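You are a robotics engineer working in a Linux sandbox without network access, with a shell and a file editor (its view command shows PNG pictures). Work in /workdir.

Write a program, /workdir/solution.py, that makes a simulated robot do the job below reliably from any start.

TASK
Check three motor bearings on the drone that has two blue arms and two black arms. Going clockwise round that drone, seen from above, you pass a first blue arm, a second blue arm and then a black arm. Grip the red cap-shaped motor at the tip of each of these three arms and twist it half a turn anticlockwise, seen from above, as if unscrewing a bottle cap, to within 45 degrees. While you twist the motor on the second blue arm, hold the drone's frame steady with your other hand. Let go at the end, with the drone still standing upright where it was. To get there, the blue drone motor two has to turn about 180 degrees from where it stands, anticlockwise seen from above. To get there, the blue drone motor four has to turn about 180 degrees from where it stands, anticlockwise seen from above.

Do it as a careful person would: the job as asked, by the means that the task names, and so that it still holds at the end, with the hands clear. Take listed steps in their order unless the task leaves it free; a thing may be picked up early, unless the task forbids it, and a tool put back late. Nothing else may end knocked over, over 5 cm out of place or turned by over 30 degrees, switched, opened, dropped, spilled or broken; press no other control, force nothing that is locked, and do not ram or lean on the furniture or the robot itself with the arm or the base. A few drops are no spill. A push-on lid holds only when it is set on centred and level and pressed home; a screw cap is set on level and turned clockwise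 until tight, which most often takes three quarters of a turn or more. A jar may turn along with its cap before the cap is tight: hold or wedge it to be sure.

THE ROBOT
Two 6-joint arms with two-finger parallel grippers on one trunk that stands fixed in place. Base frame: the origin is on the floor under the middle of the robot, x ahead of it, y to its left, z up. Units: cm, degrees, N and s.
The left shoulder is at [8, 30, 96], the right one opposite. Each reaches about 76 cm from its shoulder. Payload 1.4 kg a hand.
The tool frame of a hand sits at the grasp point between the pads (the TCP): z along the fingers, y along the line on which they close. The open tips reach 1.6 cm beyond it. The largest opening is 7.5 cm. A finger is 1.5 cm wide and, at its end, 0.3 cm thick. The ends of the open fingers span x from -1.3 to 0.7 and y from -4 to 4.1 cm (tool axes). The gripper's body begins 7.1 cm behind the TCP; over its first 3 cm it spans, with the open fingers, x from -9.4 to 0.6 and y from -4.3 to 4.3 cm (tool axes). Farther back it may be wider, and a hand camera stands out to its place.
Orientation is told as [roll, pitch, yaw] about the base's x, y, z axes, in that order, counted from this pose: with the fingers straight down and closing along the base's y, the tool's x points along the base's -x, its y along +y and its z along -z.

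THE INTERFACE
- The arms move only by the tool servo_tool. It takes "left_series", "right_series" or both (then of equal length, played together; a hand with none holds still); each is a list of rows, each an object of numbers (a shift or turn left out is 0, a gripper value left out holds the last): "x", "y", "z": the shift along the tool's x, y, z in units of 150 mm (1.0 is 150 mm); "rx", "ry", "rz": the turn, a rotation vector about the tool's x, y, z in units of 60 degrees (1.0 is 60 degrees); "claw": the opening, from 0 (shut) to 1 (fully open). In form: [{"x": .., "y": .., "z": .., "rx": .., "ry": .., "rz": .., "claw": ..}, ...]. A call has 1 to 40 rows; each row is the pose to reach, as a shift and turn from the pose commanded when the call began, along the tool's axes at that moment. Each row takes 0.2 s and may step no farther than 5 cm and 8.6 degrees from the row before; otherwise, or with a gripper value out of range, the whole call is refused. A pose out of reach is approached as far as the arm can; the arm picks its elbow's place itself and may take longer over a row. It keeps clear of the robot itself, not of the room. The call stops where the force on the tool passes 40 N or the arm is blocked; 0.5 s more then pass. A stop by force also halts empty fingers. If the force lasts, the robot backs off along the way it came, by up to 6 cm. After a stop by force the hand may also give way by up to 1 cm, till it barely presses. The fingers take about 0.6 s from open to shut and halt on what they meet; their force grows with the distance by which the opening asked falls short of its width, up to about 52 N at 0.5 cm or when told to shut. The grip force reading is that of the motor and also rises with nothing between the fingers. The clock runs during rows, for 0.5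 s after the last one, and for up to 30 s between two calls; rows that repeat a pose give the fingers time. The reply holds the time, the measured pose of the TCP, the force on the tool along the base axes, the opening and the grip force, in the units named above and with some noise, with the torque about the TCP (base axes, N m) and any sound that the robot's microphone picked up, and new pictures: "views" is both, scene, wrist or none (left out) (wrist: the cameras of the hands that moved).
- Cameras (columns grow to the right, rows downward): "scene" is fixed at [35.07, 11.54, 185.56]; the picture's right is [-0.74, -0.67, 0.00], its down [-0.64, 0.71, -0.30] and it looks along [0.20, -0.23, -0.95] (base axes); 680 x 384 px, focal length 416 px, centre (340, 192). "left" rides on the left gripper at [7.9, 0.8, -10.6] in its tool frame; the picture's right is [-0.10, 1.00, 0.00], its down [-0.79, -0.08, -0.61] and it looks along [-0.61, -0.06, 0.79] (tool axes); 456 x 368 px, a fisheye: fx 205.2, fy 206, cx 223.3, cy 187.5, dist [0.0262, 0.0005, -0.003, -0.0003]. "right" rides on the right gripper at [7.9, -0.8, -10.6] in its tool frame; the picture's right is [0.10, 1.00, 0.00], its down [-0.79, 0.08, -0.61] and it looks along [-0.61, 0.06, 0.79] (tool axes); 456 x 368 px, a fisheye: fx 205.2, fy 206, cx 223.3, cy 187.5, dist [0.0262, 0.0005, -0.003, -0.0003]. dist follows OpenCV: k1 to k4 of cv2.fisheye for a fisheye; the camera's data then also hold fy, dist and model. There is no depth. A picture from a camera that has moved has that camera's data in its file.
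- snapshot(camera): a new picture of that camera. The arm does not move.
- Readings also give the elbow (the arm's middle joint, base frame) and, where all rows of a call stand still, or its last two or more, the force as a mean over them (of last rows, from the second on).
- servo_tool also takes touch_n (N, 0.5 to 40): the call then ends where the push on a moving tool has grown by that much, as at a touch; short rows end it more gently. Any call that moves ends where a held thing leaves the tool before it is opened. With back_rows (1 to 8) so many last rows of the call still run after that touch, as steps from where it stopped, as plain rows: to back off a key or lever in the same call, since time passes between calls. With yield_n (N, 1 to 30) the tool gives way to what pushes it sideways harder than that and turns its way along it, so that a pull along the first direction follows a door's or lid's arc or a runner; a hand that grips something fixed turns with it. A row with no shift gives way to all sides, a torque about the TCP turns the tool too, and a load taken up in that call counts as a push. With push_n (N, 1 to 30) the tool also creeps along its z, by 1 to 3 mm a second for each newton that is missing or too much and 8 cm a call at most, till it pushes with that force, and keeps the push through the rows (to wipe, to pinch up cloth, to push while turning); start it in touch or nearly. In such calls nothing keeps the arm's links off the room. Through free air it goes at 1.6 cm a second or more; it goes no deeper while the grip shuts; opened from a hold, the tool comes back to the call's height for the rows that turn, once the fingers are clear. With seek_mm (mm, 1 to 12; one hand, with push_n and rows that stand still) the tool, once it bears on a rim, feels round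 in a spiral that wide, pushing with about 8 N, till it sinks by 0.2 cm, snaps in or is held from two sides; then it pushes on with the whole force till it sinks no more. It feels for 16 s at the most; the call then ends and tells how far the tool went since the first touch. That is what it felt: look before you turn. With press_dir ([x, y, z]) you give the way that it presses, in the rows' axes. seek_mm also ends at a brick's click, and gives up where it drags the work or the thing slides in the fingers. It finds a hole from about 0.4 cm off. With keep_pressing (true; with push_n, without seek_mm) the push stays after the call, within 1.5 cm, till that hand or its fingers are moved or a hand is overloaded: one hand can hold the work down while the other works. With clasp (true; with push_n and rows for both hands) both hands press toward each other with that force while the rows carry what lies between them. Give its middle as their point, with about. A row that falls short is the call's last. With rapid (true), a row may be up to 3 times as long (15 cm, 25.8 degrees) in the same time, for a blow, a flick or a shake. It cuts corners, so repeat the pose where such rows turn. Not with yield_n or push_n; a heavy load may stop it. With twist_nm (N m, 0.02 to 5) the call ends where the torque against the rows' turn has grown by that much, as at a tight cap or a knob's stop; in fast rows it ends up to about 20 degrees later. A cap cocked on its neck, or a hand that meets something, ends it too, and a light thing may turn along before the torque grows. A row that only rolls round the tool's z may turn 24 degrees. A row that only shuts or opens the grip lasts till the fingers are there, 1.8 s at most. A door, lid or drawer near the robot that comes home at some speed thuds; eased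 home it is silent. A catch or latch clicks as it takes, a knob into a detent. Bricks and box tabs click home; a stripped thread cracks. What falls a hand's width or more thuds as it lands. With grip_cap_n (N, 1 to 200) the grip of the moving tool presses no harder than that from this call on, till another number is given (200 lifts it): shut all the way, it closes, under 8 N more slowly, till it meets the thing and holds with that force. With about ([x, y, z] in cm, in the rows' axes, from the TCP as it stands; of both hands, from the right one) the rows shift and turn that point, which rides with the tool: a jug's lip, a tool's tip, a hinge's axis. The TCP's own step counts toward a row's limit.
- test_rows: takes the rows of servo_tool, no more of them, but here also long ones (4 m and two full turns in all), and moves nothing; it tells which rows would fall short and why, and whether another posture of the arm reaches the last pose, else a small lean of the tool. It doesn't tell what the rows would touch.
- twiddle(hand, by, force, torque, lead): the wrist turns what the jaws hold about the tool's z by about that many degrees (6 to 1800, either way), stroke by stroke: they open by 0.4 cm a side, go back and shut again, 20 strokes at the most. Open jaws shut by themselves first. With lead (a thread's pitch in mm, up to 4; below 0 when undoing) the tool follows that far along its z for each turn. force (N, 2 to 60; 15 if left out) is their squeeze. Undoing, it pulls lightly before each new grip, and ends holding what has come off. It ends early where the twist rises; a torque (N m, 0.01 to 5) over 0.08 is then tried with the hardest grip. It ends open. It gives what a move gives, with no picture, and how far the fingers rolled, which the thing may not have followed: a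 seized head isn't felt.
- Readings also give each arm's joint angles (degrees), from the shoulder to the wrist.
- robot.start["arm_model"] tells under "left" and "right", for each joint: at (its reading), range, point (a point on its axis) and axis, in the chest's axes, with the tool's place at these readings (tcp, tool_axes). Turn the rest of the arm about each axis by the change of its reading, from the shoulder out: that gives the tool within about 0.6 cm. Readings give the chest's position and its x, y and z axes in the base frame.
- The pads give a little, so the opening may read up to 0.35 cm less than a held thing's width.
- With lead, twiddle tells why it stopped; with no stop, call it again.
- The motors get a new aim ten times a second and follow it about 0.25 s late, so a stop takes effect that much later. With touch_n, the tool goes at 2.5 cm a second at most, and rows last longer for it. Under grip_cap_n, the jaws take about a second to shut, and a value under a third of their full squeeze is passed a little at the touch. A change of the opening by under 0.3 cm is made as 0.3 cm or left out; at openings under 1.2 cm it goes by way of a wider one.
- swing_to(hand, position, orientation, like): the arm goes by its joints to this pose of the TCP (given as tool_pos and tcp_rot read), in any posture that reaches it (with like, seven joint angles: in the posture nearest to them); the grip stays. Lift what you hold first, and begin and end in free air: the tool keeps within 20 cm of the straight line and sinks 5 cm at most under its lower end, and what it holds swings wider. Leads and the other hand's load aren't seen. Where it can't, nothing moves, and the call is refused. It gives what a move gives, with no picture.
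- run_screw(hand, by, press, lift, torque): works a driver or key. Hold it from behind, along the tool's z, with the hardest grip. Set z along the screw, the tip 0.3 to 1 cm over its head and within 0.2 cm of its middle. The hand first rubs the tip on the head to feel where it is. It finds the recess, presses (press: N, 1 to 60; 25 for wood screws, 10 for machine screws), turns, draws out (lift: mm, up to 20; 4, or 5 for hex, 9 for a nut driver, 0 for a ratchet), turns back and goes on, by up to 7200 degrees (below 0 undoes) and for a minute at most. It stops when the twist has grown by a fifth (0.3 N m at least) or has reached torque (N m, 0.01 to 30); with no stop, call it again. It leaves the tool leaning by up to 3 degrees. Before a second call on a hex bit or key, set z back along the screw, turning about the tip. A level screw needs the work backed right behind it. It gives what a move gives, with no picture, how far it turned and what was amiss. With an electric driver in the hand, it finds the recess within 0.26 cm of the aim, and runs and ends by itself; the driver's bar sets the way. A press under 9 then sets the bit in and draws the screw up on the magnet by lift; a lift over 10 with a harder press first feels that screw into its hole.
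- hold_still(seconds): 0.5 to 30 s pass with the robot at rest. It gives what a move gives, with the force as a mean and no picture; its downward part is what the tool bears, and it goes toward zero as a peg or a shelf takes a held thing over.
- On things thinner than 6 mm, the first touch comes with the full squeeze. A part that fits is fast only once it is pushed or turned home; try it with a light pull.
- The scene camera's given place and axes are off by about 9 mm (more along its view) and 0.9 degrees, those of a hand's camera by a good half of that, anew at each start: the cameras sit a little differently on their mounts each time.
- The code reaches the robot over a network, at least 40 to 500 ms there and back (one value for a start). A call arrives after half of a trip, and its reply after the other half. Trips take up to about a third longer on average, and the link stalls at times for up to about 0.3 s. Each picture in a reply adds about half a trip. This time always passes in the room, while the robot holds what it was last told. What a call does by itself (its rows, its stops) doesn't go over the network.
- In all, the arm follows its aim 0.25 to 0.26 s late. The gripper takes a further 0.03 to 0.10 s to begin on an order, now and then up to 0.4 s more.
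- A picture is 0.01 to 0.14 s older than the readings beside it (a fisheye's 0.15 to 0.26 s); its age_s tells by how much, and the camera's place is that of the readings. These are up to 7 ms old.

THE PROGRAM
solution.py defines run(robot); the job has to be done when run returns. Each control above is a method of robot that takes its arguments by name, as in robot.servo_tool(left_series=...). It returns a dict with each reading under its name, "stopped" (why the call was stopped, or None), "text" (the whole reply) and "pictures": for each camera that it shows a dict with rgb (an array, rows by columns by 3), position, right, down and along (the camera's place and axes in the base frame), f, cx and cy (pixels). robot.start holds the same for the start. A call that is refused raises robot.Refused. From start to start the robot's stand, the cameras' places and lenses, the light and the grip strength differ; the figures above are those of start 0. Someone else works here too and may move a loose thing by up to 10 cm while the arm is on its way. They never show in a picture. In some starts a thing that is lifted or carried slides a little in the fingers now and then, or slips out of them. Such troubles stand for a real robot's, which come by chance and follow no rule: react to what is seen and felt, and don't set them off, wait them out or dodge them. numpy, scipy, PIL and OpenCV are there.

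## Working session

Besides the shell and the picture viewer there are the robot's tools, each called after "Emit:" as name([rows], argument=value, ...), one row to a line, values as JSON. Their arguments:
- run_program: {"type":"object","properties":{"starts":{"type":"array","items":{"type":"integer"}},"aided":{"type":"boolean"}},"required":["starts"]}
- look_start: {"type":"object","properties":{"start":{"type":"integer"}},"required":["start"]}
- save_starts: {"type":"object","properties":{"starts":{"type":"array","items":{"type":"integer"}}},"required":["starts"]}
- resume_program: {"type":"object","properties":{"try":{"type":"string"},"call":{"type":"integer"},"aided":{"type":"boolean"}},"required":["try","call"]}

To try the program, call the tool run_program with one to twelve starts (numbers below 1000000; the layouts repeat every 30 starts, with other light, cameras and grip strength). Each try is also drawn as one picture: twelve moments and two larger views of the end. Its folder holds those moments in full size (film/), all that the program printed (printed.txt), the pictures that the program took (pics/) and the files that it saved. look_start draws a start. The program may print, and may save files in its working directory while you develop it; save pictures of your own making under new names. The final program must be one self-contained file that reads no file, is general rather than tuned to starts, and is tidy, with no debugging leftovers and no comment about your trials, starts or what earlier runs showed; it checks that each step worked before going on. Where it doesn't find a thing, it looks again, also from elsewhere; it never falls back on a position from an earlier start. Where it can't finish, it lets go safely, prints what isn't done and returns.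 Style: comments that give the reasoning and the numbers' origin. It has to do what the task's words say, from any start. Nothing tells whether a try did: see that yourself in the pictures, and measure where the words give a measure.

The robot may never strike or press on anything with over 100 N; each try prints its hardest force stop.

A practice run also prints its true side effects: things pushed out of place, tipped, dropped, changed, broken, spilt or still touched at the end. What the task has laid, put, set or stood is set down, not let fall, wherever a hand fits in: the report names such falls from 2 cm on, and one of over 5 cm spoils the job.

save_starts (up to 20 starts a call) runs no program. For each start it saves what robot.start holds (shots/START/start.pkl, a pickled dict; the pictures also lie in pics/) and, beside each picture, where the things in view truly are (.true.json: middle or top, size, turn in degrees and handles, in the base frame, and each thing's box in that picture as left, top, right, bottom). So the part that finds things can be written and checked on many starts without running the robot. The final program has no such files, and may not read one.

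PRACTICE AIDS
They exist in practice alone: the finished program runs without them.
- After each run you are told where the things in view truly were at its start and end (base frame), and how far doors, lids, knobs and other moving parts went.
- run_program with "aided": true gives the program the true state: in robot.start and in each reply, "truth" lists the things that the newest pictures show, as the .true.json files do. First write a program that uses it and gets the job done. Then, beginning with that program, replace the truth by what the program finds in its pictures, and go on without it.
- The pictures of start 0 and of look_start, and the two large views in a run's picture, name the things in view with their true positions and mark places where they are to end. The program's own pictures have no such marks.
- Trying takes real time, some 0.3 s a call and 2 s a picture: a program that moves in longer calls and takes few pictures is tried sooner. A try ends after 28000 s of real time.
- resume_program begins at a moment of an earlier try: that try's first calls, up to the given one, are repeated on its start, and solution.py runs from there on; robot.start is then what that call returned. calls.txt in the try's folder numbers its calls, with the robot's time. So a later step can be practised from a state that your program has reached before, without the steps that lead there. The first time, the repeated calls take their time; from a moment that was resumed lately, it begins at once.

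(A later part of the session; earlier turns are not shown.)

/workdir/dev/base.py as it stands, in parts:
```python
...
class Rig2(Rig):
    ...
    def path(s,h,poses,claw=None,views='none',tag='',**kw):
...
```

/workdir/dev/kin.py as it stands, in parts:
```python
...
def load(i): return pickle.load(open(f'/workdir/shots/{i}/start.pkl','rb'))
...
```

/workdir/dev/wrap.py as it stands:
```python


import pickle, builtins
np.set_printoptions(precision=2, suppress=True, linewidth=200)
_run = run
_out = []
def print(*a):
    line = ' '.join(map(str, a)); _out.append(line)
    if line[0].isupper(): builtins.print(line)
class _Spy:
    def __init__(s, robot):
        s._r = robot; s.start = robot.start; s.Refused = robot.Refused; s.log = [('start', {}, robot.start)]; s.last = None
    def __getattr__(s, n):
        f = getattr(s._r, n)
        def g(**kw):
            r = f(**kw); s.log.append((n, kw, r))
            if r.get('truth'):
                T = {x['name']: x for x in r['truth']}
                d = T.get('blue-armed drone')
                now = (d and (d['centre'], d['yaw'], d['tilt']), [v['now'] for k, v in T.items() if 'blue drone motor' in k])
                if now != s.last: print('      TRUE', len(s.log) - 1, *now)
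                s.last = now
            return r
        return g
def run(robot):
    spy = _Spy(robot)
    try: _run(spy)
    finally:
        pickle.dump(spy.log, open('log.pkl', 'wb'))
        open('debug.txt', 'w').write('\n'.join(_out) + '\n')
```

View /workdir/runs/018_start3004/film.png

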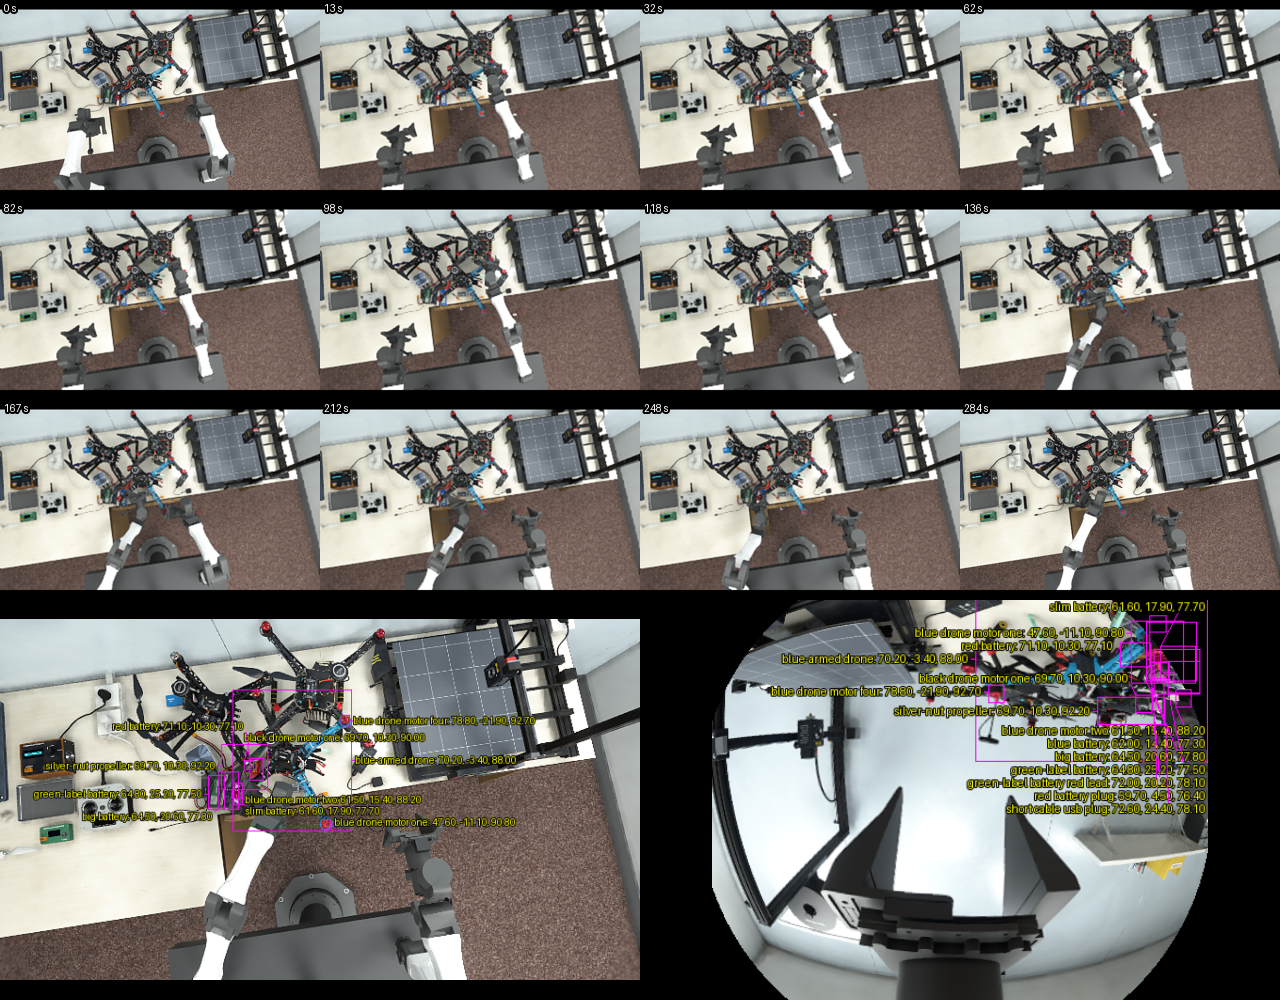

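```bash
cd /workdir; ls dev runs; cat dev/build.sh; cat dev/p3_task.py
```

```text
dev:
an1.py
an2.py
an3.py
an4.py
base.py
build.sh
chk.py
dim.py
final_v1.py
final_v2.py
hold_sheet.png
kin.py
mkset.py
p1_vision.py
p2_arm.py
p3_task.py
reach.py
reach2.py
set.pkl
sheet.py
sol.py
t_dims.py
t_f3.py
t_fail.py
t_fit.py
t_fit2.py
t_hold.py
t_plate.py
t_r3.py
t_scene.py
t_set.py
tips.py
vis.py
wrap.py

runs:
003_start0
004_start0
004_start1
004_start2
005_start3
006_start3
007_start3
008_start0
009_start1
009_start2
009_start4
009_start5
009_start6
009_start8
010_start4
010_start9
011_start12
011_start13
011_start16
011_start22
011_start31
011_start38
011_start4
011_start7
012_start13
012_start16
012_start6
012_start7
013_start120
013_start121
013_start122
013_start123
013_start124
013_start125
013_start126
013_start127
013_start128
013_start129
013_start130
013_start143
014_start150368
014_start222226
014_start30004
014_start318011
014_start404409
014_start47112
014_start555570
014_start610334
014_start777777
014_start81917
014_start860465
014_start999982
015_start222226
015_start81917
016_start13
016_start222226
016_start7
016_start81917
017_start1
017_start81917
018_start2011
018_start2015
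018_start2019
018_start2023
018_start3000
018_start3002
018_start3003
018_start3004
018_start3006
018_start3007
018_start3008
018_start3025
019_start3004
cd /workdir; cat dev/p1_vision.py dev/p2_arm.py dev/p3_task.py > dev/sol.py
if [ "$1" = final ]; then grep -v '  #D$' dev/sol.py > solution.py; else cat dev/sol.py dev/wrap.py > solution.py; fi
python3 -c "import solution"


# ---------------------------------------------------------------- the job

# For each motor, in the task's order: the hand, and the headings (from the drone's
# turn) between which it swings. First blue: the reach ends on one side, and on the
# other the hand's camera would meet the next drone. Second blue: clear of the hand
# that holds the frame. Black: clear of a neighbour's propeller.
SWINGS = {"first blue": ("right", -22, 8), "second blue": ("right", 10, 70), "black": ("left", 5, 50)}
HELD_FOR = "second blue"
HALF_TURN = 180.0
# At 70 the camera under the hand still clears what lies on the bench; flatter reaches farther.
LEANS = (70, 74, 78, 82, 85)
PINCH_DROP = 0.25                              # pads on cap and bell, 0.6 above the fixed ring
PINCH_AHEAD = 0.2                              # the tips, 1.6 beyond the TCP, end at the motor's far side
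SWING_OPENING = 5.2                            # 1.2 clear on each side of the motor
GRIP_FORCE = 20                                # a bearing needs little, and it harms nothing
MOTOR_WIDTHS = (2.35, 3.1)                     # 2.8 across, less what the pads give

# The frame is pinched from above and below on the black arm: this far from its motor
# the arm is flat and free of legs and wires, and its middle lies this far under the cap.
HOLD_INWARD, HOLD_DROP = 7.0, 2.7
HOLD_HEADINGS = (5, 10, 15, 20)                # across that arm; beyond 20 the hand nears the blue arm
FRAME_WIDTHS = (0.3, 2.3)

ATTEMPTS = 4


def level(shaft, heading):
    """The direction with this heading that is square to the shaft."""
    return hand_axes(shaft, heading, 90)[:, 2]


def pinch_pose(cap, shaft, heading, lean):
    axes = hand_axes(shaft, heading, lean)
    return cap - PINCH_DROP * shaft - PINCH_AHEAD * axes[:, 2], axes


def hold_pose(cap, shaft, inward, heading):
    """The hand rolled on its side, camera to the left, where it still sees the motor."""
    place = cap + HOLD_INWARD * level(shaft, inward) - HOLD_DROP * shaft
    return place, hand_axes(shaft, heading, 90) @ turn(UP, 90)


class Job:
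    """The task's steps, and how far they have got."""

    def __init__(self, robot):
        self.link = Link(robot)
        self.arms = {side: Arm(self.link, side) for side in ("left", "right")}
        self.turned = dict.fromkeys(SWINGS, 0.0)
        self.drone = None
        self.lookouts = {}                     # for each arm at work, the pose by which it came in

    def done(self, name):
        return self.turned[name] > HALF_TURN - 5

    # ---- getting about

    def wait_aside(self, arm, heading=0, lean=70):
        """Before the shoulder, above all that stands on the bench and out of the scene camera's way."""
        place = np.array([45.0, arm.pivots[0][1], 108.0])
        arm.move(place, hand_axes(UP, heading, lean), pace=2.5, opening=FULL_OPENING)

    def calibrate(self, arm):
        """Learn where the camera sits from the fingertips, seen against the wall."""
        for heading, lean in ((0, 70), (20, 75), (-20, 75), (0, 85)):
            self.wait_aside(arm, heading, lean)
            shift = mount_error(arm.look(), arm.tcp, arm.axes, arm.opening)
            print('calib', arm.side, shift)  #D
            if shift is not None:
                arm.camera_shift = shift
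                return
        print(f"The {arm.side} camera does not make out its fingertips; its given place is used.")

    def survey(self):
        """Find the drone afresh: from the scene camera, else from a hand's."""
        for _ in range(2):
            drone = find_drone(View(self.link.picture("scene")))
            if drone is not None:
                return drone
        # Looking in from beside the drone; a finger may hide a motor, hence several headings.
        for side, heading in (("right", 30), ("right", 50), ("right", 15), ("left", -50), ("left", -30)):
            arm = self.arms[side]
            self.wait_aside(arm, heading, 35)
            drone = find_drone(arm.look())
            self.wait_aside(arm)
            if drone is not None:
                return drone
        raise Trouble("no picture shows a drone with two blue arms")

    def sight(self, arm, name, cap, within, blue=False):
        """(cap, shaft) of a motor as this hand's camera and readings place it."""
        for _ in range(2):
            found = find_motor(arm.look(), cap, self.drone.shaft, within, blue)
            if found is not None:
                print('  sight', name, found[0], found[0] - cap, 'in tool', arm.axes.T @ (found[0] - arm.tcp))  #D
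                return found
        raise Trouble(f"the {arm.side} hand does not see the motor on the {name} arm")

    def first_sight(self, arm, name, heading):
        """Look at a motor from far enough for the scene camera's error, up to 5 cm, not to matter."""
        cap, shaft = self.drone.cap(name), self.drone.shaft
        lookout = cap - 11 * level(shaft, heading) + 10 * UP, hand_axes(shaft, heading, 65)
        arm.move(*lookout, pace=2.5)
        self.lookouts[arm] = lookout
        return self.sight(arm, name, cap, 6.5, blue="blue" in name)[0]

    def line_up(self, arm, name, cap, pose_for):
        """Look and nudge till the hand is at pose_for(cap, shaft); gives the cap.

        The joints have play, so only a new picture tells whether a nudge arrived. Along
        the closing line it must be right to a millimetre: a finger that touches first
        shoves the drone and rolls the motor.
        """
        for allowed in np.linspace(0.1, 0.3, 10):
            cap, shaft = self.sight(arm, name, cap, 2.0)
            tcp, axes = pose_for(cap, shaft)
            miss = axes.T @ (tcp - arm.tcp)
            if np.any(np.abs(miss) > (0.45, 0.9, 0.5)):
                arm.move(tcp, axes, pace=1.0)
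            elif abs(miss[1]) > allowed:
                arm.shift_across(miss[1])
            else:
                return cap
        raise Trouble(f"the {arm.side} hand does not come to rest at the {name} arm")

    @staticmethod
    def check_grips(twister, holder):
        """The openings must be the widths of what the hands are to hold; either may be None."""
        for arm, widths, what in ((twister, MOTOR_WIDTHS, "the motor"), (holder, FRAME_WIDTHS, "the frame")):
            if arm and not widths[0] < arm.opening < widths[1]:
                raise Trouble(f"the {arm.side} fingers are {arm.opening:.1f} cm apart, so not on {what}")

    def withdraw(self, arm):
        """Let go, draw the fingers back off the drone and leave by the way the hand came."""
        if arm.opening < SWING_OPENING - 0.5:
            arm.jaws(SWING_OPENING)
        if np.linalg.norm(arm.tcp - self.lookouts[arm][0]) > 3:
            on_its_side = abs(arm.axes[2, 1]) > 0.5    # then one finger is under the frame
            back = -4 * unit(arm.axes[:, 2] * [1, 1, 0]) + (0 if on_its_side else 2.5) * UP
            arm.move(arm.tcp + back, arm.axes, pace=1.5)
            arm.move(*self.lookouts[arm])
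        del self.lookouts[arm]

    def clear_hands(self):
        """Take the hands aside, the last to come first; one that is stopped tries once more."""
        for arm in list(self.lookouts)[::-1]:
            try:
                self.withdraw(arm)
            except Trouble:
                self.withdraw(arm)
            self.wait_aside(arm)

    # ---- the work

    def plan_hold(self, arm, cap, inward):
        """The first heading that leaves the wrist room on the way in; else the last, which leaves most."""
        for heading in self.drone.yaw + np.array(HOLD_HEADINGS):
            tcp, axes = hold_pose(cap, self.drone.shaft, inward, heading)
            # The way in is 5 cm long, and a first sight may be 2 cm off.
            if all(arm.elbow_bend(tcp - back * axes[:, 2], axes) > WORKING_BEND for back in (0, 7)):
                break
        return heading

    def hold_frame(self, arm):
        """Pinch the black arm from above and below."""
        drone = self.drone
        inward = bearing(drone.hub - drone.cap("black"))
        cap = self.first_sight(arm, "black", drone.yaw + HOLD_HEADINGS[0])
        heading = self.plan_hold(arm, cap, inward)
        print(' hold heading', heading - drone.yaw)  #D
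        tcp, axes = hold_pose(cap, drone.shaft, inward, heading)
        # Roll over while still high, with the fingers dipped so that the wrist stays in its range.
        arm.move(tcp - 8 * axes[:, 2] + 7 * UP, axes @ turn([1, 0, 0], 12), opening=SWING_OPENING)
        for back in (5.0, 3.0, 0.0):
            cap, shaft = self.sight(arm, "black", cap, 3.0)
            tcp, axes = hold_pose(cap, shaft, inward, heading)
            arm.move(tcp - back * axes[:, 2], axes, pace=1.5)
        self.line_up(arm, "black", cap, lambda cap, shaft: hold_pose(cap, shaft, inward, heading))
        arm.jaws(0.0, grip_cap_n=GRIP_FORCE)
        print(' holding', arm.opening, arm.reading('grasp_force'), arm.tcp, arm.reading('contact_force'), arm.joints)  #D
        self.check_grips(None, arm)

    def plan_swing(self, arm, name, cap):
        """(first heading, last heading, lean): the widest swing in reach, with the steepest easy lean."""
        first, last = self.drone.yaw + np.array(SWINGS[name][1:])
        cuts = (0, 0), (5, 0), (10, 0), (0, 10), (15, 0), (0, 15)
        for needed, (cut_first, cut_last) in product((WORKING_BEND, LEAST_BEND + 6), cuts):
            ends = first + cut_first, last - cut_last
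            bends = [min(EASY_BEND, *(arm.elbow_bend(*pinch_pose(cap, self.drone.shaft, h, lean)) for h in ends))
                     for lean in LEANS]
            if max(bends) > needed:
                return (*ends, LEANS[np.argmax(bends)])
        raise Trouble(f"the {arm.side} hand cannot reach the motor on the {name} arm")

    def twist(self, name, holder=None):
        """Turn a motor by what is left of its half turn, stroke by stroke."""
        arm, shaft = self.arms[SWINGS[name][0]], self.drone.shaft
        middle = self.drone.yaw + np.mean(SWINGS[name][1:])
        cap = self.first_sight(arm, name, middle)
        arm.move(cap - 5 * level(shaft, middle) + 4.5 * UP, hand_axes(shaft, middle, 75), opening=SWING_OPENING)
        cap = self.sight(arm, name, cap, 3.0)[0]
        _, last, lean = self.plan_swing(arm, name, cap)
        tcp, axes = pinch_pose(cap, shaft, last, lean)
        arm.move(tcp + shaft - axes[:, 2], axes, pace=1.0)

        # The readings' error changes over the swing, so the motor seems to wander by a few
        # millimetres between its ends. The hand follows that, or it would drag the drone.
        wander = np.zeros(3)
        while not self.done(name):
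            at_end = self.sight(arm, name, cap, 2.0)[0]
            first, last, lean = self.plan_swing(arm, name, at_end - wander)    # the drone may have crept
            print(' plan', first, last, lean)  #D
            arm.move(*pinch_pose(at_end - wander, shaft, first, lean), pace=1.5)
            cap = self.line_up(arm, name, at_end - wander, lambda cap, _: pinch_pose(cap, shaft, first, lean))
            wander = at_end - cap
            arm.jaws(0.0, grip_cap_n=GRIP_FORCE)
            self.check_grips(arm, holder)
            angle = min(last - first, HALF_TURN - self.turned[name])
            print(' gripped', arm.opening, arm.axes.T @ (arm.tcp - pinch_pose(cap, shaft, first, lean)[0]), arm.joints)  #D
            self.stroke(arm, name, cap, angle, wander * angle / (last - first))
            print(' turned', round(self.turned[name], 1), arm.opening, arm.reading('contact_force'))  #D
            self.check_grips(arm, holder)
            arm.jaws(SWING_OPENING)

    def stroke(self, arm, name, cap, angle, wander):
        """Swing the hand about the gripped motor and count what the readings say it turned.

        A call ends early where the motor leaves the fingers, so the count holds then too.
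        """
        before, swing = arm.axes, turn(self.drone.shaft, angle)
        try:
            arm.move(cap + wander + swing @ (arm.tcp - cap), swing @ before, pace=1.5)
        finally:
            swept = rotvec(arm.axes @ before.T) @ self.drone.shaft
            self.turned[name] += swept
        if swept < angle / 3:
            raise Trouble(f"the motor on the {name} arm does not turn")

    def check_bearing(self, name):
        """One motor's half turn; after a mishap the hands withdraw and begin with a new look."""
        holder = self.arms["left"] if name == HELD_FOR else None
        for attempt in range(1, ATTEMPTS + 1):
            try:
                self.drone = self.survey()
                print(' drone', self.drone)  #D
                if holder:
                    self.hold_frame(holder)
                self.twist(name, holder)
            except Trouble as trouble:
                if attempt == ATTEMPTS and not self.done(name):
                    raise
                print(f"Looking again, as {trouble}.")
            self.clear_hands()
            if self.done(name):
                return

    def carry_out(self):
        for arm in self.arms.values():
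            self.calibrate(arm)
        for name in SWINGS:
            self.check_bearing(name)
        # The drone is found by its motors' heights and places, so only while it stands upright.
        before, after = self.drone, self.survey()
        if np.linalg.norm((after.hub - before.hub)[:2]) > 4:
            raise Trouble("the drone no longer stands where it did")


def run(robot):
    job = Job(robot)
    try:
        job.carry_out()
    except Trouble as trouble:
        print(f"Not finished: {trouble}.")
        try:
            job.clear_hands()
        except Trouble as stuck:
            print(f"The hands are not clear: {stuck}.")
    for name, angle in job.turned.items():
        print(f"Motor on the {name} arm: turned by {angle:.0f} degrees{'' if job.done(name) else ', not done'}.")
```

```bash
cd /workdir; cat dev/p2_arm.py
```

```text
# ---------------------------------------------------------------- arms

MOVING_JOINTS = [0, 1, 3, 4, 5, 6]             # the third of the seven listed joints is fixed
ELBOW, WRIST = 2, (3, 4)
# Straighter than the least bend, the joints' friction reads as 40 N on the tool and stops
# the arm. The working bend leaves a centimetre of reach for corrections, the easy one three.
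LEAST_BEND, WORKING_BEND, EASY_BEND = 28.0, 40.0, 54.0
JOINT_SPARE = 9                                # the pictures may correct the hand's tilt by 6
# Degrees by which friction makes each joint trail its command; three quarters of
# the usual lag, so that making up for it does not overshoot.
JOINT_LAG = np.array([0.18, 0.6, 0.4, 0.4, 0.33, 0.27])
FULL_OPENING = 7.5


class Link:
    """The robot and its newest readings, shared by both arms."""

    def __init__(self, robot):
        self.robot, self.readings = robot, robot.start

    def call(self, control, **arguments):
        try:
            reply = getattr(self.robot, control)(**arguments)
        except self.robot.Refused as refusal:
            raise Trouble(f"{control} was refused: {refusal}") from refusal
        self.readings = {**self.readings, **reply}
        return reply

    def picture(self, camera):
        return self.call("snapshot", camera=camera)["pictures"][camera]


class Arm:
    """One arm: its kinematics, its moves and its camera."""

    def __init__(self, link, side):
        self.link, self.side = link, side
        model = link.readings["arm_model"][side]
        chest, frame = np.array(link.readings["chest position"]), np.array(link.readings["chest axes"]).T
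        self.zero = np.array(model["at"])[MOVING_JOINTS]
        self.limits = np.array(model["range"])[MOVING_JOINTS].T
        self.pivots = chest + np.array(model["point"])[MOVING_JOINTS] @ frame.T
        self.hinges = unit(np.array(model["axis"])[MOVING_JOINTS]) @ frame.T
        self.zero_tcp = chest + frame @ model["tcp"]
        self.zero_axes = Rotation.from_matrix(frame @ np.array(model["tool_axes"]).T).as_matrix()
        self.trailing = np.zeros(6)            # each joint's last direction of travel, -1 to 1
        self.camera_shift = np.zeros(3)

    def reading(self, name):
        return self.link.readings[f"{self.side}_{name}"]

    @property
    def joints(self):
        return np.array(self.reading("joint angles"))[MOVING_JOINTS]

    @property
    def tcp(self):
        return np.array(self.reading("tool_pos"))

    @property
    def axes(self):
        return Rotation.from_euler("xyz", self.reading("tcp_rot"), degrees=True).as_matrix() @ FINGERS_DOWN

    @property
    def opening(self):
        return self.reading("gripper_width")

    def forward(self, joints):
        """TCP, tool axes, and each joint's pivot and hinge at these joint angles."""
        spin, shift, pivots, hinges = np.eye(3), np.zeros(3), [], []
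        for pivot, hinge, angle in zip(self.pivots, self.hinges, joints - self.zero):
            pivots.append(spin @ pivot + shift)
            hinges.append(spin @ hinge)
            step = turn(hinges[-1], angle)
            spin, shift = step @ spin, step @ (shift - pivots[-1]) + pivots[-1]
        return spin @ self.zero_tcp + shift, spin @ self.zero_axes, np.array(pivots), np.array(hinges)

    def inverse(self, tcp, axes, joints):
        """Joint angles for this pose, starting from the given ones; None if out of reach."""
        lever = 20.0                           # cm per radian, about the hand's length
        for _ in range(60):
            at, at_axes, pivots, hinges = self.forward(joints)
            error = np.concatenate([tcp - at, lever * np.radians(rotvec(axes @ at_axes.T))])
            if np.linalg.norm(error) < 0.005:
                return joints
            slopes = np.concatenate([np.cross(hinges, at - pivots).T, lever * hinges.T])
            step = np.degrees(np.linalg.solve(slopes.T @ slopes + np.eye(6), slopes.T @ error))
            joints = np.clip(joints + step * min(1.0, 20 / np.abs(step).max()), *self.limits)
        return None

    def elbow_bend(self, tcp, axes):
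        """The elbow's bend at this pose; 0 if it is out of reach or close to a joint's limit."""
        joints = self.inverse(tcp, axes, self.joints)
        return joints[ELBOW] if joints is not None and np.abs(self.limits - joints).min() > JOINT_SPARE else 0.0

    def send(self, rows, **options):
        stopped = self.link.call("servo_tool", **{f"{self.side}_series": rows}, **options)["stopped"]
        if stopped:
            self.trailing = np.zeros(6)        # a stop makes the measured pose the commanded one
            raise Trouble(f"the {self.side} arm stopped ({stopped})")

    def move(self, tcp, axes, pace=2.0, opening=None):
        """Take the TCP along a straight line to this pose, at `pace` cm or twice as many degrees a row.

        A joint that reverses must first take up its lag, so that much is added to its
        command; otherwise the hand would bob by 1.5 cm when the shoulder turns back.
        """
        joints = self.joints
        start, start_axes = self.forward(joints)[:2]
        shift, swing = tcp - self.tcp, rotvec(self.axes.T @ axes)
        count = int(np.ceil(max(np.linalg.norm(shift), np.linalg.norm(swing) / 2, 0.01) / pace))
        trailing, commands = self.trailing, []
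        for share in np.arange(1, count + 1) / count:
            aim = self.inverse(start + share * shift, start_axes @ turn(swing, share), joints)
            if aim is None or aim[ELBOW] < min(LEAST_BEND, self.joints[ELBOW] - 3):
                raise Trouble(f"the {self.side} arm cannot reach {np.round(tcp, 1)}")
            trailing = np.clip(trailing + (aim - joints) / 0.15, -1, 1)
            joints = aim
            commands.append(self.forward(aim + JOINT_LAG * (trailing - self.trailing))[:2])
        self.trailing = trailing
        commands.append(commands[-1])          # lets the arm come to rest
        for first in range(0, len(commands), 40):
            rows = []
            for at, at_axes in commands[first:first + 40]:
                values = [*start_axes.T @ (at - start) / 15, *rotvec(start_axes.T @ at_axes) / 60]
                rows.append(dict(zip(("x", "y", "z", "rx", "ry", "rz"), map(float, values))))
                if opening is not None:
                    rows[-1]["claw"] = opening / FULL_OPENING
            self.send(rows)
            start, start_axes = at, at_axes

    def shift_across(self, distance):
        """Shift the fingers a little along their closing line by one wrist joint alone.

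        The shoulder and elbow stay at rest, so their friction does not spoil the height.
        """
        joints = self.joints
        tcp, axes, pivots, hinges = self.forward(joints)
        gains = np.radians(np.cross(hinges, tcp - pivots) @ axes[:, 1])    # cm per degree
        wrist = max(WRIST, key=lambda k: abs(gains[k]))
        joints[wrist] += distance / gains[wrist]
        at, at_axes = self.forward(joints)[:2]
        self.move(self.tcp + at - tcp, self.axes @ axes.T @ at_axes)

    def jaws(self, opening, **options):
        """Open or shut the fingers and wait for them."""
        self.send([{"claw": opening / FULL_OPENING}] * 2, **options)

    def look(self):
        return View(self.link.picture(self.side), self.axes @ self.camera_shift)
```

```bash
cd /workdir; ls runs/018_start3004 runs/019_start3004 runs/017_start1; cat dev/wrap.py; cat dev/an4.py; cat runs/018_start3004/printed.txt; tail -5 runs/018_start3004/calls.txt
```

```text
runs/017_start1:
calls.txt
debug.txt
film
film.png
log.pkl
pics
printed.txt
solution.py

runs/018_start3004:
calls.txt
film
film.png
pics
printed.txt
solution.py

runs/019_start3004:
calls.txt
film
film.png
printed.txt
solution.py
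state.pkl


import pickle, builtins
np.set_printoptions(precision=2, suppress=True, linewidth=200)
_run = run
_out = []
def print(*a):
    line = ' '.join(map(str, a)); _out.append(line)
    if line[0].isupper(): builtins.print(line)
class _Spy:
    def __init__(s, robot):
        s._r = robot; s.start = robot.start; s.Refused = robot.Refused; s.log = [('start', {}, robot.start)]; s.last = None
    def __getattr__(s, n):
        f = getattr(s._r, n)
        def g(**kw):
            r = f(**kw); s.log.append((n, kw, r))
            if r.get('truth'):
                T = {x['name']: x for x in r['truth']}
                d = T.get('blue-armed drone')
                now = (d and (d['centre'], d['yaw'], d['tilt']), [v['now'] for k, v in T.items() if 'blue drone motor' in k])
                if now != s.last: print('      TRUE', len(s.log) - 1, *now)
                s.last = now
            return r
        return g
def run(robot):
    spy = _Spy(robot)
    try: _run(spy)
    finally:
        pickle.dump(spy.log, open('log.pkl', 'wb'))
        open('debug.txt', 'w').write('\n'.join(_out) + '\n')
import pickle,sys,glob,re,numpy as np
np.set_printoptions(precision=2,suppress=True,linewidth=200)
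for run in sys.argv[1:]:
    log=pickle.load(open(run+'/log.pkl','rb')); txt=open(run+'/debug.txt').read()
    last={};ev=[];F=0;tilt=0
    for i,(n,k,r) in enumerate(log):
        for s in ('left','right'):
            if s+'_contact_force' in r: F=max(F,np.linalg.norm(r[s+'_contact_force']))
        for t in r.get('truth') or []:
            if t['name']=='blue-armed drone': tilt=max(tilt,t['tilt'])
            if t['name'] in('black drone motor one','skid drone motor three'):
                now=(t['centre'],abs(t['now']))
                if t['name'] in last and now!=last[t['name']]: ev.append((i,t['name'][:5],now))
                last[t['name']]=now
    g=np.array([[float(x) for x in re.findall(r'-?[\d.]+(?:e-?\d+)?',l)] for l in txt.split('\n') if l.startswith(' gripped')])
    it=np.array([[float(x) for x in re.findall(r'-?[\d.]+(?:e-?\d+)?',l.split('in tool')[1])] for l in txt.split('\n') if 'in tool' in l])
    near=it[(np.abs(it[:,2])<1)&(np.abs(it[:,0])<3)]
    print(run[-11:],'lean',[l.split()[-1] for l in txt.split('\n') if l.startswith(' plan')],'hold',[l.split()[1] for l in txt.split('\n') if 'holding' in l],'w',g[:,0].min(),g[:,0].max(),'up',g[:,1].min(),g[:,1].max(),'elbow',g[:,6].min(),'dip',near[:,0].min(),'lat',np.abs(near[:,1]).max(),'F %.0f'%F,'tilt',tilt,ev[:5])
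Not finished: the left arm cannot reach [57.5 10.7 92.8].
The hands are not clear: the left arm cannot reach [57.5 10.7 92.8].
Motor on the first blue arm: turned by 180 degrees.
Motor on the second blue arm: turned by 180 degrees.
Motor on the black arm: turned by 180 degrees.
177 275.7 s servo_tool
178 275.9 s snapshot
179 278.6 s servo_tool
180 282.5 s servo_tool
181 283.7 s servo_tool
```

```bash
cd /workdir; cat dev/p1_vision.py
```

```text
"""Twist three motors of the blue-armed drone half a turn anticlockwise.

The scene camera tells roughly where the drone stands. The joint readings are
centimetres off at long reach, so each hand finds its motor in its own camera,
relative to its own fingertips. The far motors cannot be reached with the fingers
pointing down; every motor is therefore pinched from the side and turned in a few
strokes, the hand swinging about the motor's axis.

Units: cm, degrees, N. "Heading" is the direction in which the fingers point, seen
from above; "lean" is their angle from straight down.
"""
from collections import namedtuple
from itertools import permutations, product

import cv2
import numpy as np
from scipy.optimize import least_squares
from scipy.spatial.transform import Rotation

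UP = np.array([0.0, 0.0, 1.0])
FINGERS_DOWN = np.diag([-1.0, 1.0, -1.0])      # tool axes at roll = pitch = yaw = 0

# The drone's shape as it stands on its legs: the middle of each motor's red cap,
# from the point where the arms cross, with the blue arms towards -x and -y.
CAPS = {"first blue": np.array([8.35, -18.8, 2.25]),
        "second blue": np.array([-22.65, -7.5, 0.35]),
        "black": np.array([-8.35, 18.8, -2.25])}
SHAFT_AXIS = np.array([-0.02, 0.11, 0.99])     # its legs leave the drone 6 degrees aslant
ARM_DROP = 2.2                                 # an arm's top lies this far under its cap

# A motor as stacked cylinders, measured in close-up pictures: (radius, bottom, top,
# paint), heights from the middle of the cap. A paint is (red, motor, not foretold).
RED, BLACK, RED_WITH_HOLES, PLATE = (1, 1, 0), (0, 1, 0), (1, 1, 1), (0, 0, 1)
MOTOR_PARTS = [(2.15, -2.60, -2.00, PLATE),    # the arm's tip
               (1.31, -2.00, -1.63, RED),      # fixed base ring
               (1.40, -1.63, -0.25, BLACK),    # band of the bell
               (1.41, -0.25, 0.31, RED),       # cap
               (1.15, 0.31, 0.32, RED_WITH_HOLES),
               (0.50, 0.32, 0.62, RED),        # nut
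               (0.25, 0.62, 1.67, RED)]        # shaft

# The least redness that counts, in grey levels: caps seen from above are lit and must
# stand out from a reddish floor; seen from below they lie in shade.
RED_IN_LIGHT, RED_IN_SHADE = 10, 4

# The outermost point of a finger's silhouette: tool x and z, and how far it lies
# outside the pad's face.
TIP_X, TIP_Z, TIP_OUTSET = 0.5, 1.45, 0.15


class Trouble(Exception):
    """A step did not work; the message says what was seen or felt."""


# ---------------------------------------------------------------- geometry

def unit(v):
    v = np.asarray(v, float)
    return v / np.linalg.norm(v, axis=-1, keepdims=True)


def turn(axis, degrees):
    """Rotation matrix about a unit axis."""
    return Rotation.from_rotvec(np.asarray(axis, float) * np.radians(degrees)).as_matrix()


def rotvec(matrix):
    """Rotation vector of a matrix, in degrees."""
    return Rotation.from_matrix(matrix).as_rotvec(degrees=True)


def bearing(v):
    """Direction of a vector seen from above, anticlockwise from the base's x."""
    return np.degrees(np.arctan2(v[1], v[0]))


def hand_axes(shaft, heading, lean):
    """Tool axes that close square to the shaft, with this heading and lean about it."""
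    tilt = Rotation.from_rotvec(np.cross(UP, shaft)).as_matrix()    # a small angle equals its sine
    return tilt @ turn(UP, heading) @ turn([0, 1, 0], -lean) @ FINGERS_DOWN


class Drone(namedtuple("Drone", "hub yaw")):
    """Where the drone stands: the crossing of its arms and its turn about the vertical."""

    def place(self, local):
        return self.hub + np.asarray(local) @ turn(UP, self.yaw).T

    def cap(self, name):
        return self.place(CAPS[name])

    @property
    def shaft(self):
        return turn(UP, self.yaw) @ unit(SHAFT_AXIS)


# ---------------------------------------------------------------- pictures

class View:
    """One picture with its camera; points are in the base frame unless called local."""

    def __init__(self, picture, shift=0.0):
        self.rgb = np.asarray(picture["rgb"])
        self.origin = np.asarray(picture["position"], float) + shift
        self.axes = np.array([picture["right"], picture["down"], picture["along"]], float).T
        self.focal = np.array([picture["f"], picture.get("fy", picture["f"])])
        self.centre = np.array([picture["cx"], picture["cy"]])
        self.fisheye = picture.get("dist")

    def _stretch(self, angle):
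        return 1 + sum(k * angle ** (2 * i + 2) for i, k in enumerate(self.fisheye))

    def pixel(self, points):
        local = (np.asarray(points) - self.origin) @ self.axes
        side, ahead = local[..., :2], local[..., 2:]
        if self.fisheye is None:
            return self.centre + self.focal * side / np.maximum(ahead, 1e-6)
        off = np.maximum(np.linalg.norm(side, axis=-1, keepdims=True), 1e-9)
        angle = np.arctan2(off, ahead)
        return self.centre + self.focal * side / off * angle * self._stretch(angle)

    def ray(self, pixels):
        side = (np.asarray(pixels, float) - self.centre) / self.focal
        off = np.maximum(np.linalg.norm(side, axis=-1, keepdims=True), 1e-9)
        angle = np.arctan(off)
        if self.fisheye is not None:
            for _ in range(6):
                angle = off / self._stretch(angle)
        return np.concatenate([side / off * np.sin(angle), np.cos(angle)], -1) @ self.axes.T

    def sample(self, image, points):
        """Values of a one-channel image at these points; 0 outside the picture."""
        u, v = np.round(self.pixel(points)).astype(int).T
        inside = (u >= 0) & (v >= 0) & (u < image.shape[1]) & (v < image.shape[0])
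        return inside * image[v * inside, u * inside]

    def red(self, faintest):
        """How much of each pixel is the motors' red, 0 to 1.

        Orange and brown have more green than blue, which is taken off. Dividing by
        the strongest red close by puts the value 0.5 on the true edge, whatever the
        light and the blur.
        """
        r, g, b = self.rgb.astype(np.float32).transpose(2, 0, 1)
        chroma = cv2.GaussianBlur(r - g - np.maximum(g - b, 0), (0, 0), 0.6)
        close_by = np.ones((5, 5), np.uint8)
        is_red = cv2.dilate((chroma > 0.35 * r + faintest).astype(np.uint8), close_by)
        return is_red * np.clip(chroma / np.maximum(0.85 * cv2.dilate(chroma, close_by), 10), 0, 1)

    def blue(self):
        """Pixels of the arms' sky blue (OpenCV hue near 100), widened over the lattice."""
        mask = cv2.inRange(cv2.cvtColor(self.rgb, cv2.COLOR_RGB2HSV), (90, 85, 40), (110, 255, 255))
        return cv2.dilate(mask, np.ones((3, 3), np.uint8)) > 0


def arm_points(drone, name):
    """Points along the top of one arm, from beside the motor to near the hub."""
    return drone.place(np.outer(np.linspace(0.85, 0.4, 12), CAPS[name])) - ARM_DROP * drone.shaft


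def find_drone(view):
    """The drone's stand from one picture, or None.

    Every ordered pair of red spots is tried as the two blue arms' motors, which fixes
    the drone's place, height and turn. The right pair has both arms blue and a third
    red spot at the tip of the black arm that follows them clockwise.
    """
    mask = (view.red(RED_IN_LIGHT) > 0.5).astype(np.uint8)
    mask = cv2.morphologyEx(mask, cv2.MORPH_CLOSE, np.ones((3, 3), np.uint8))
    _, _, stats, middles = cv2.connectedComponentsWithStats(mask)
    spots = middles[1:][stats[1:, cv2.CC_STAT_AREA] >= 12]
    if len(spots) < 3:
        return None
    rays, blue = view.ray(spots), view.blue()
    span = CAPS["second blue"] - CAPS["first blue"]
    best, best_score = None, 0.0
    for i, j in permutations(np.flatnonzero(rays[:, 2] < -0.1), 2):
        # With the first cap at depth d under the camera, the caps lie d * a + b apart
        # on the level; that must be their known distance.
        first, second = rays[i] / -rays[i, 2], rays[j] / -rays[j, 2]
        a, b = (second - first)[:2], -span[2] * second[:2]
        depth = np.roots([a @ a, 2 * a @ b, b @ b - span[:2] @ span[:2]]).real.max()
        yaw = bearing(depth * a + b) - bearing(span)
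        drone = Drone(view.origin + depth * first - turn(UP, yaw) @ CAPS["first blue"], yaw)
        if not 60 < drone.hub[2] < 120:        # no bench is lower or higher than that
            continue
        blueness = min(view.sample(blue, arm_points(drone, n)).mean() for n in ("first blue", "second blue"))
        to_black = drone.cap("black") - view.origin
        misses = np.linalg.norm(np.cross(rays, to_black), axis=1)
        score = blueness - 0.1 * misses.min()
        if blueness > 0.5 and misses.min() < 3.0 and score > best_score:
            best, best_score = (drone, rays[[i, j, misses.argmin()]]), score
    if best is None:
        return None
    drone, sight = best
    caps = np.array(list(CAPS.values()))
    fit = least_squares(lambda x: (unit(Drone(x[:3], x[3]).place(caps) - view.origin) - sight).ravel(),
                        [*drone.hub, drone.yaw])
    return Drone(fit.x[:3], (fit.x[3] + 180) % 360 - 180)


def draw_motor(view, cap, shaft, box):
    """The motor's model in the box (left, top, width, height) of a picture.

    Gives three layers: the share of each pixel that is red, that is motor, and that
    cannot be foretold.
    """
    fine = 4
    across = unit(np.cross(shaft, cap - view.origin))
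    angles = np.linspace(0, 2 * np.pi, 28, endpoint=False)
    ring = np.outer(np.cos(angles), across) + np.outer(np.sin(angles), np.cross(shaft, across))
    eye = (view.origin - cap) @ shaft
    canvas = np.zeros((box[3] * fine, box[2] * fine, 3), np.uint8)
    # Parts nearer to the camera's level hide those farther from it.
    for radius, bottom, top, paint in sorted(MOTOR_PARTS, key=lambda p: -max(p[1] - eye, eye - p[2])):
        rims = cap + np.concatenate([radius * ring + bottom * shaft, radius * ring + top * shaft])
        outline = ((view.pixel(rims) - box[:2] + 0.5) * fine - 0.5) * 16
        cv2.fillConvexPoly(canvas, cv2.convexHull(outline.round().astype(np.int32)), paint, shift=4)
    return cv2.resize(canvas.astype(np.float32), (int(box[2]), int(box[3])), interpolation=cv2.INTER_AREA)


def box_round(view, cap, size):
    """A square of pixels that reaches `size` cm to each side of the cap."""
    half = int(size * view.focal[0] / np.linalg.norm(cap - view.origin)) + 1
    return np.array([*(view.pixel(cap).round().astype(int) - half), 2 * half, 2 * half])


def cut(image, box):
    """The box out of the image, black where it overhangs."""
    move = np.float32([[1, 0, -box[0]], [0, 1, -box[1]]])
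    return cv2.warpAffine(image, move, (int(box[2]), int(box[3])), flags=cv2.INTER_NEAREST)


def motor_evidence(view, red, drawn, box, margin):
    """What the picture says of the model's first two layers, and how much each pixel counts.

    Red counts on the motor and `margin` pixels round it. The outline counts where the
    background is lighter than the motor, whose red and black both have little green.
    """
    round_it = np.ones((2 * margin + 1,) * 2, np.uint8)
    near = cv2.dilate(drawn[..., 1], round_it)
    in_picture = cut(np.ones_like(red), box)
    green = cut(view.rgb[..., 1], box).astype(np.float32)
    light, dark = cv2.dilate(green, round_it), cv2.erode(green, round_it)
    solid = np.clip((light - green) / np.maximum(light - dark, 1), 0, 1)
    on_outline = (near - cv2.erode(drawn[..., 1], round_it)) * (1 - cv2.dilate(drawn[..., 2], round_it))
    background = cv2.dilate(green * (drawn[..., 1] == 0), round_it)
    contrast = np.clip((background - dark - 40) / 60, 0, 1)
    weight = np.dstack([near * (1 - drawn[..., 2]), on_outline * contrast]) * in_picture[..., None]
    return np.dstack([cut(red, box), solid]), weight


def fit_motor(view, red, cap, shaft):
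    """Move the motor's model onto the picture: (cap, shaft, likeness up to 1).

    Its size in the picture gives the distance. The unknowns are counted in steps
    that each shift the outline by about half a pixel.
    """
    distance = np.linalg.norm(cap - view.origin)
    along = unit(cap - view.origin)
    across = unit(np.cross(shaft, along))
    steps = np.array([across, np.cross(along, across), 10 * along]) * distance * 0.5 / view.focal[0]
    box = box_round(view, cap, 3.6)

    def posed(x):
        return cap + x[:3] @ steps, turn(along, 1.5 * x[3]) @ turn(across, 1.5 * x[4]) @ shaft

    def misfit(x):
        error = (draw_motor(view, *posed(x), box)[..., :2] - seen) * weight
        return cv2.GaussianBlur(error, (0, 0), margin / 2).ravel()

    x = np.zeros(5)
    prior = np.diag([0, 0, 0, 0.05, 0.3])      # the readings give the shaft to a few degrees
    for margin in (4, 3, 2, 2):
        seen, weight = motor_evidence(view, red, draw_motor(view, *posed(x), box), box, margin)
        slopes = np.array([(misfit(x + e) - misfit(x - e)) / 2 for e in np.eye(5)]).T
        for _ in range(3):
            step = np.linalg.solve(slopes.T @ slopes + prior + 0.01 * np.eye(5), slopes.T @ misfit(x) + prior @ x)
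            x -= np.clip(step, -3, 3)
    drawn, seen, weight = draw_motor(view, *posed(x), box)[..., 0], seen[..., 0], weight[..., 0]
    likeness = 2 * (drawn * seen * weight).sum() / (((drawn ** 2 + seen ** 2) * weight).sum() + 1e-6)
    return (*posed(x), likeness)


def on_blue_arm(view, cap, shaft):
    """Whether the plate under this motor is blue."""
    return cut(view.blue().astype(np.float32), box_round(view, cap - ARM_DROP * shaft, 2.3)).mean() > 0.05


LK = []  #D
def find_motor(view, expected, shaft, within, blue):
    """(cap, shaft) of a red motor within that distance of where it is expected, or None.

    With `blue` it must stand on a blue plate: the neighbouring drones have the same
    motors on black arms. A motor's likeness is over 0.8, that of other red under 0.6.
    """
    red = view.red(RED_IN_SHADE)
    area = box_round(view, expected, 3.0 + within)
    searched = cv2.GaussianBlur(cut(red, area), (0, 0), 1.5)
    distance = np.linalg.norm(expected - view.origin)
    found = []
    for nearer in (0.0, 0.6 * within, -0.6 * within):
        cap = expected - nearer * unit(expected - view.origin)
        box = box_round(view, cap, 2.5)
        pattern = cv2.GaussianBlur(draw_motor(view, cap, shaft, box)[..., 0], (0, 0), 1.5)
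        common = 2 * cv2.matchTemplate(searched, pattern, cv2.TM_CCORR)
        match = common / (common + cv2.matchTemplate(searched, pattern, cv2.TM_SQDIFF))
        for _ in range(3):
            _, peak, _, corner = cv2.minMaxLoc(match)
            if peak < 0.4:
                break
            cv2.circle(match, corner, int(box[2]) // 2, 0.0, -1)
            ray = view.ray(view.pixel(cap) + area[:2] + corner - box[:2])
            place, axis, likeness = fit_motor(view, red, view.origin + (distance - nearer) * ray, shaft)
            miss = np.linalg.norm(place - expected)
            LK.append((likeness, miss))  #D
            if likeness > 0.7 and miss < within and (not blue or on_blue_arm(view, place, axis)):
                found.append((likeness, place, axis))
        if found:
            return max(found, key=lambda f: f[0])[1:]
    return None


def find_fingertip(view, expected):
    """Pixel of a dark fingertip that points up the picture before a light background, or None."""
    fine, half = 4, 22                         # the mount's error moves a tip by up to 15 pixels
    box = np.array([*(view.pixel(expected).round().astype(int) - half), 2 * half, 2 * half])
    grey = cv2.resize(cut(cv2.cvtColor(view.rgb, cv2.COLOR_RGB2GRAY), box), None, fx=fine, fy=fine,
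                      interpolation=cv2.INTER_CUBIC)
    dark, light = np.percentile(grey, [2, 60])
    count, labels, stats, _ = cv2.connectedComponentsWithStats((grey < (dark + light) / 2).astype(np.uint8))
    rooted = [k for k in range(1, count) if (labels[-1] == k).any()]
    if light < 1.5 * dark or not rooted:
        return None
    rows, columns = np.nonzero(labels == max(rooted, key=lambda k: stats[k, cv2.CC_STAT_AREA]))
    tip = rows < rows.min() + 2 * fine
    if rows.min() == 0:
        return None
    return box[:2] + (np.array([columns[tip].mean(), rows[tip].mean()]) + 0.5) / fine - 0.5


def mount_error(view, tcp, axes, opening):
    """How far a hand's camera truly sits from its given place, in tool axes, or None.

    The rays to the two fingertips must pass through their known places.
    """
    lhs, rhs = [], []
    for side in (-1, 1):
        tip = tcp + axes @ [TIP_X, side * (opening / 2 + TIP_OUTSET), TIP_Z]
        pixel = find_fingertip(view, tip)
        if pixel is None:
            return None
        ray = view.ray(pixel)
        square = np.eye(3) - np.outer(ray, ray)
        lhs.append(square)
        rhs.append(square @ (tip - view.origin))
    lhs, rhs = np.concatenate(lhs), np.concatenate(rhs)
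    shift = np.linalg.lstsq(lhs, rhs, rcond=None)[0]
    # Three times the mount's usual error, or rays that miss, mean that these were no tips.
    if np.linalg.norm(shift) > 1.6 or np.abs(lhs @ shift - rhs).max() > 0.12:
        return None
    return axes.T @ shift
```

```bash
cd /workdir; cat > dev/m3.py <<'E'
import pickle,glob,os
for run in sorted(glob.glob('../runs/01[0-7]*')):
    if not os.path.exists(run+'/log.pkl'): continue
    log=pickle.load(open(run+'/log.pkl','rb'))
    seen=[];last=None
    for i,e in enumerate(log):
        r=e[-1]
        for t in r.get('truth') or []:
            if t['name']=='blue drone motor three':
                if t['now']!=last: seen.append((i,t['now'],t['centre']))
                last=t['now']
    print(run,seen[:6])
E
cd dev; python3 m3.py; python3 - <<'E'
import pickle
s=pickle.load(open('/workdir/runs/019_start3004/state.pkl','rb'))
print(type(s), list(s.keys()) if hasattr(s,'keys') else len(s))
E
ls /workdir/shots | head -50; cat /workdir/runs/019_start3004/printed.txt | head -30
```

```text
../runs/011_start12 []
../runs/011_start13 []
../runs/011_start16 []
../runs/011_start22 []
../runs/011_start31 []
../runs/011_start38 []
../runs/011_start4 []
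../runs/011_start7 []
../runs/012_start13 []
../runs/012_start16 []
../runs/012_start6 []
../runs/012_start7 []
../runs/015_start222226 []
../runs/015_start81917 []
../runs/016_start13 []
../runs/016_start222226 []
../runs/016_start7 []
../runs/016_start81917 []
../runs/017_start1 []
../runs/017_start81917 []
<class 'dict'> ['stopped', 'text', 't', 'left_tool_pos', 'left_tcp_rot', 'left_contact_force', 'left_mean force', 'left_ft_torque', 'left_gripper_width', 'left_grasp_force', 'left_joint angles', 'left_elbow', 'right_tool_pos', 'right_tcp_rot', 'right_contact_force', 'right_mean force', 'right_ft_torque', 'right_gripper_width', 'right_grasp_force', 'right_joint angles', 'right_elbow', "left joints allow a turn about the tool's z of", 'chest position', 'chest axes', 'arm_model']
0
1
10
11
12
13
14
15
16
17
18
19
2
20
21
22
23
24
25
26
27
28
29
3
30
31
32
33
34
35
36
37
38
39
4
5
6
7
8
9
[32.4, 59.7, 0.0, 54.2, 44.0, 167.4, 73.0] [59.87, 13.9, 90.34] [-24.8, -77.1, 78.2] True
```

Emit:
look_start(start=3004)

```text
t: 0.0
left_tool_pos: [39.79, 29.99, 88.56]
left_tcp_rot: [0.4, -0.4, -0.5]
left_contact_force: [0.0, -1.1, 0.3]
left_ft_torque: [0.0, 0.03, 0.01]
left_gripper_width: 7.5
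left_grasp_force: 0.0
left_joint angles: [0.2, 26.5, 0.0, 93.3, 59.8, 90.4, -0.2]
left_elbow: [19.81, 29.88, 119.62]
right_tool_pos: [39.75, -30.25, 88.46]
right_tcp_rot: [-0.3, -0.2, 0.0]
right_contact_force: [0.0, -0.9, 0.3]
right_ft_torque: [0.02, 0.0, 0.01]
right_gripper_width: 7.5
right_grasp_force: 0.0
right_joint angles: [-0.2, 26.7, 0.0, 93.3, 59.8, 90.3, -0.3]
right_elbow: [19.9, -30.11, 119.58]
chest position: [-0.0, 0.0, 96.0]
chest axes: [[1.0, 0.0, 0.0], [0.0, 1.0, 0.0], [0.0, 0.0, 1.0]]
pictures: runs/020_start3004/pics/000_scene.png, runs/020_start3004/pics/000_right.png, runs/020_start3004/pics/000_left.png
```

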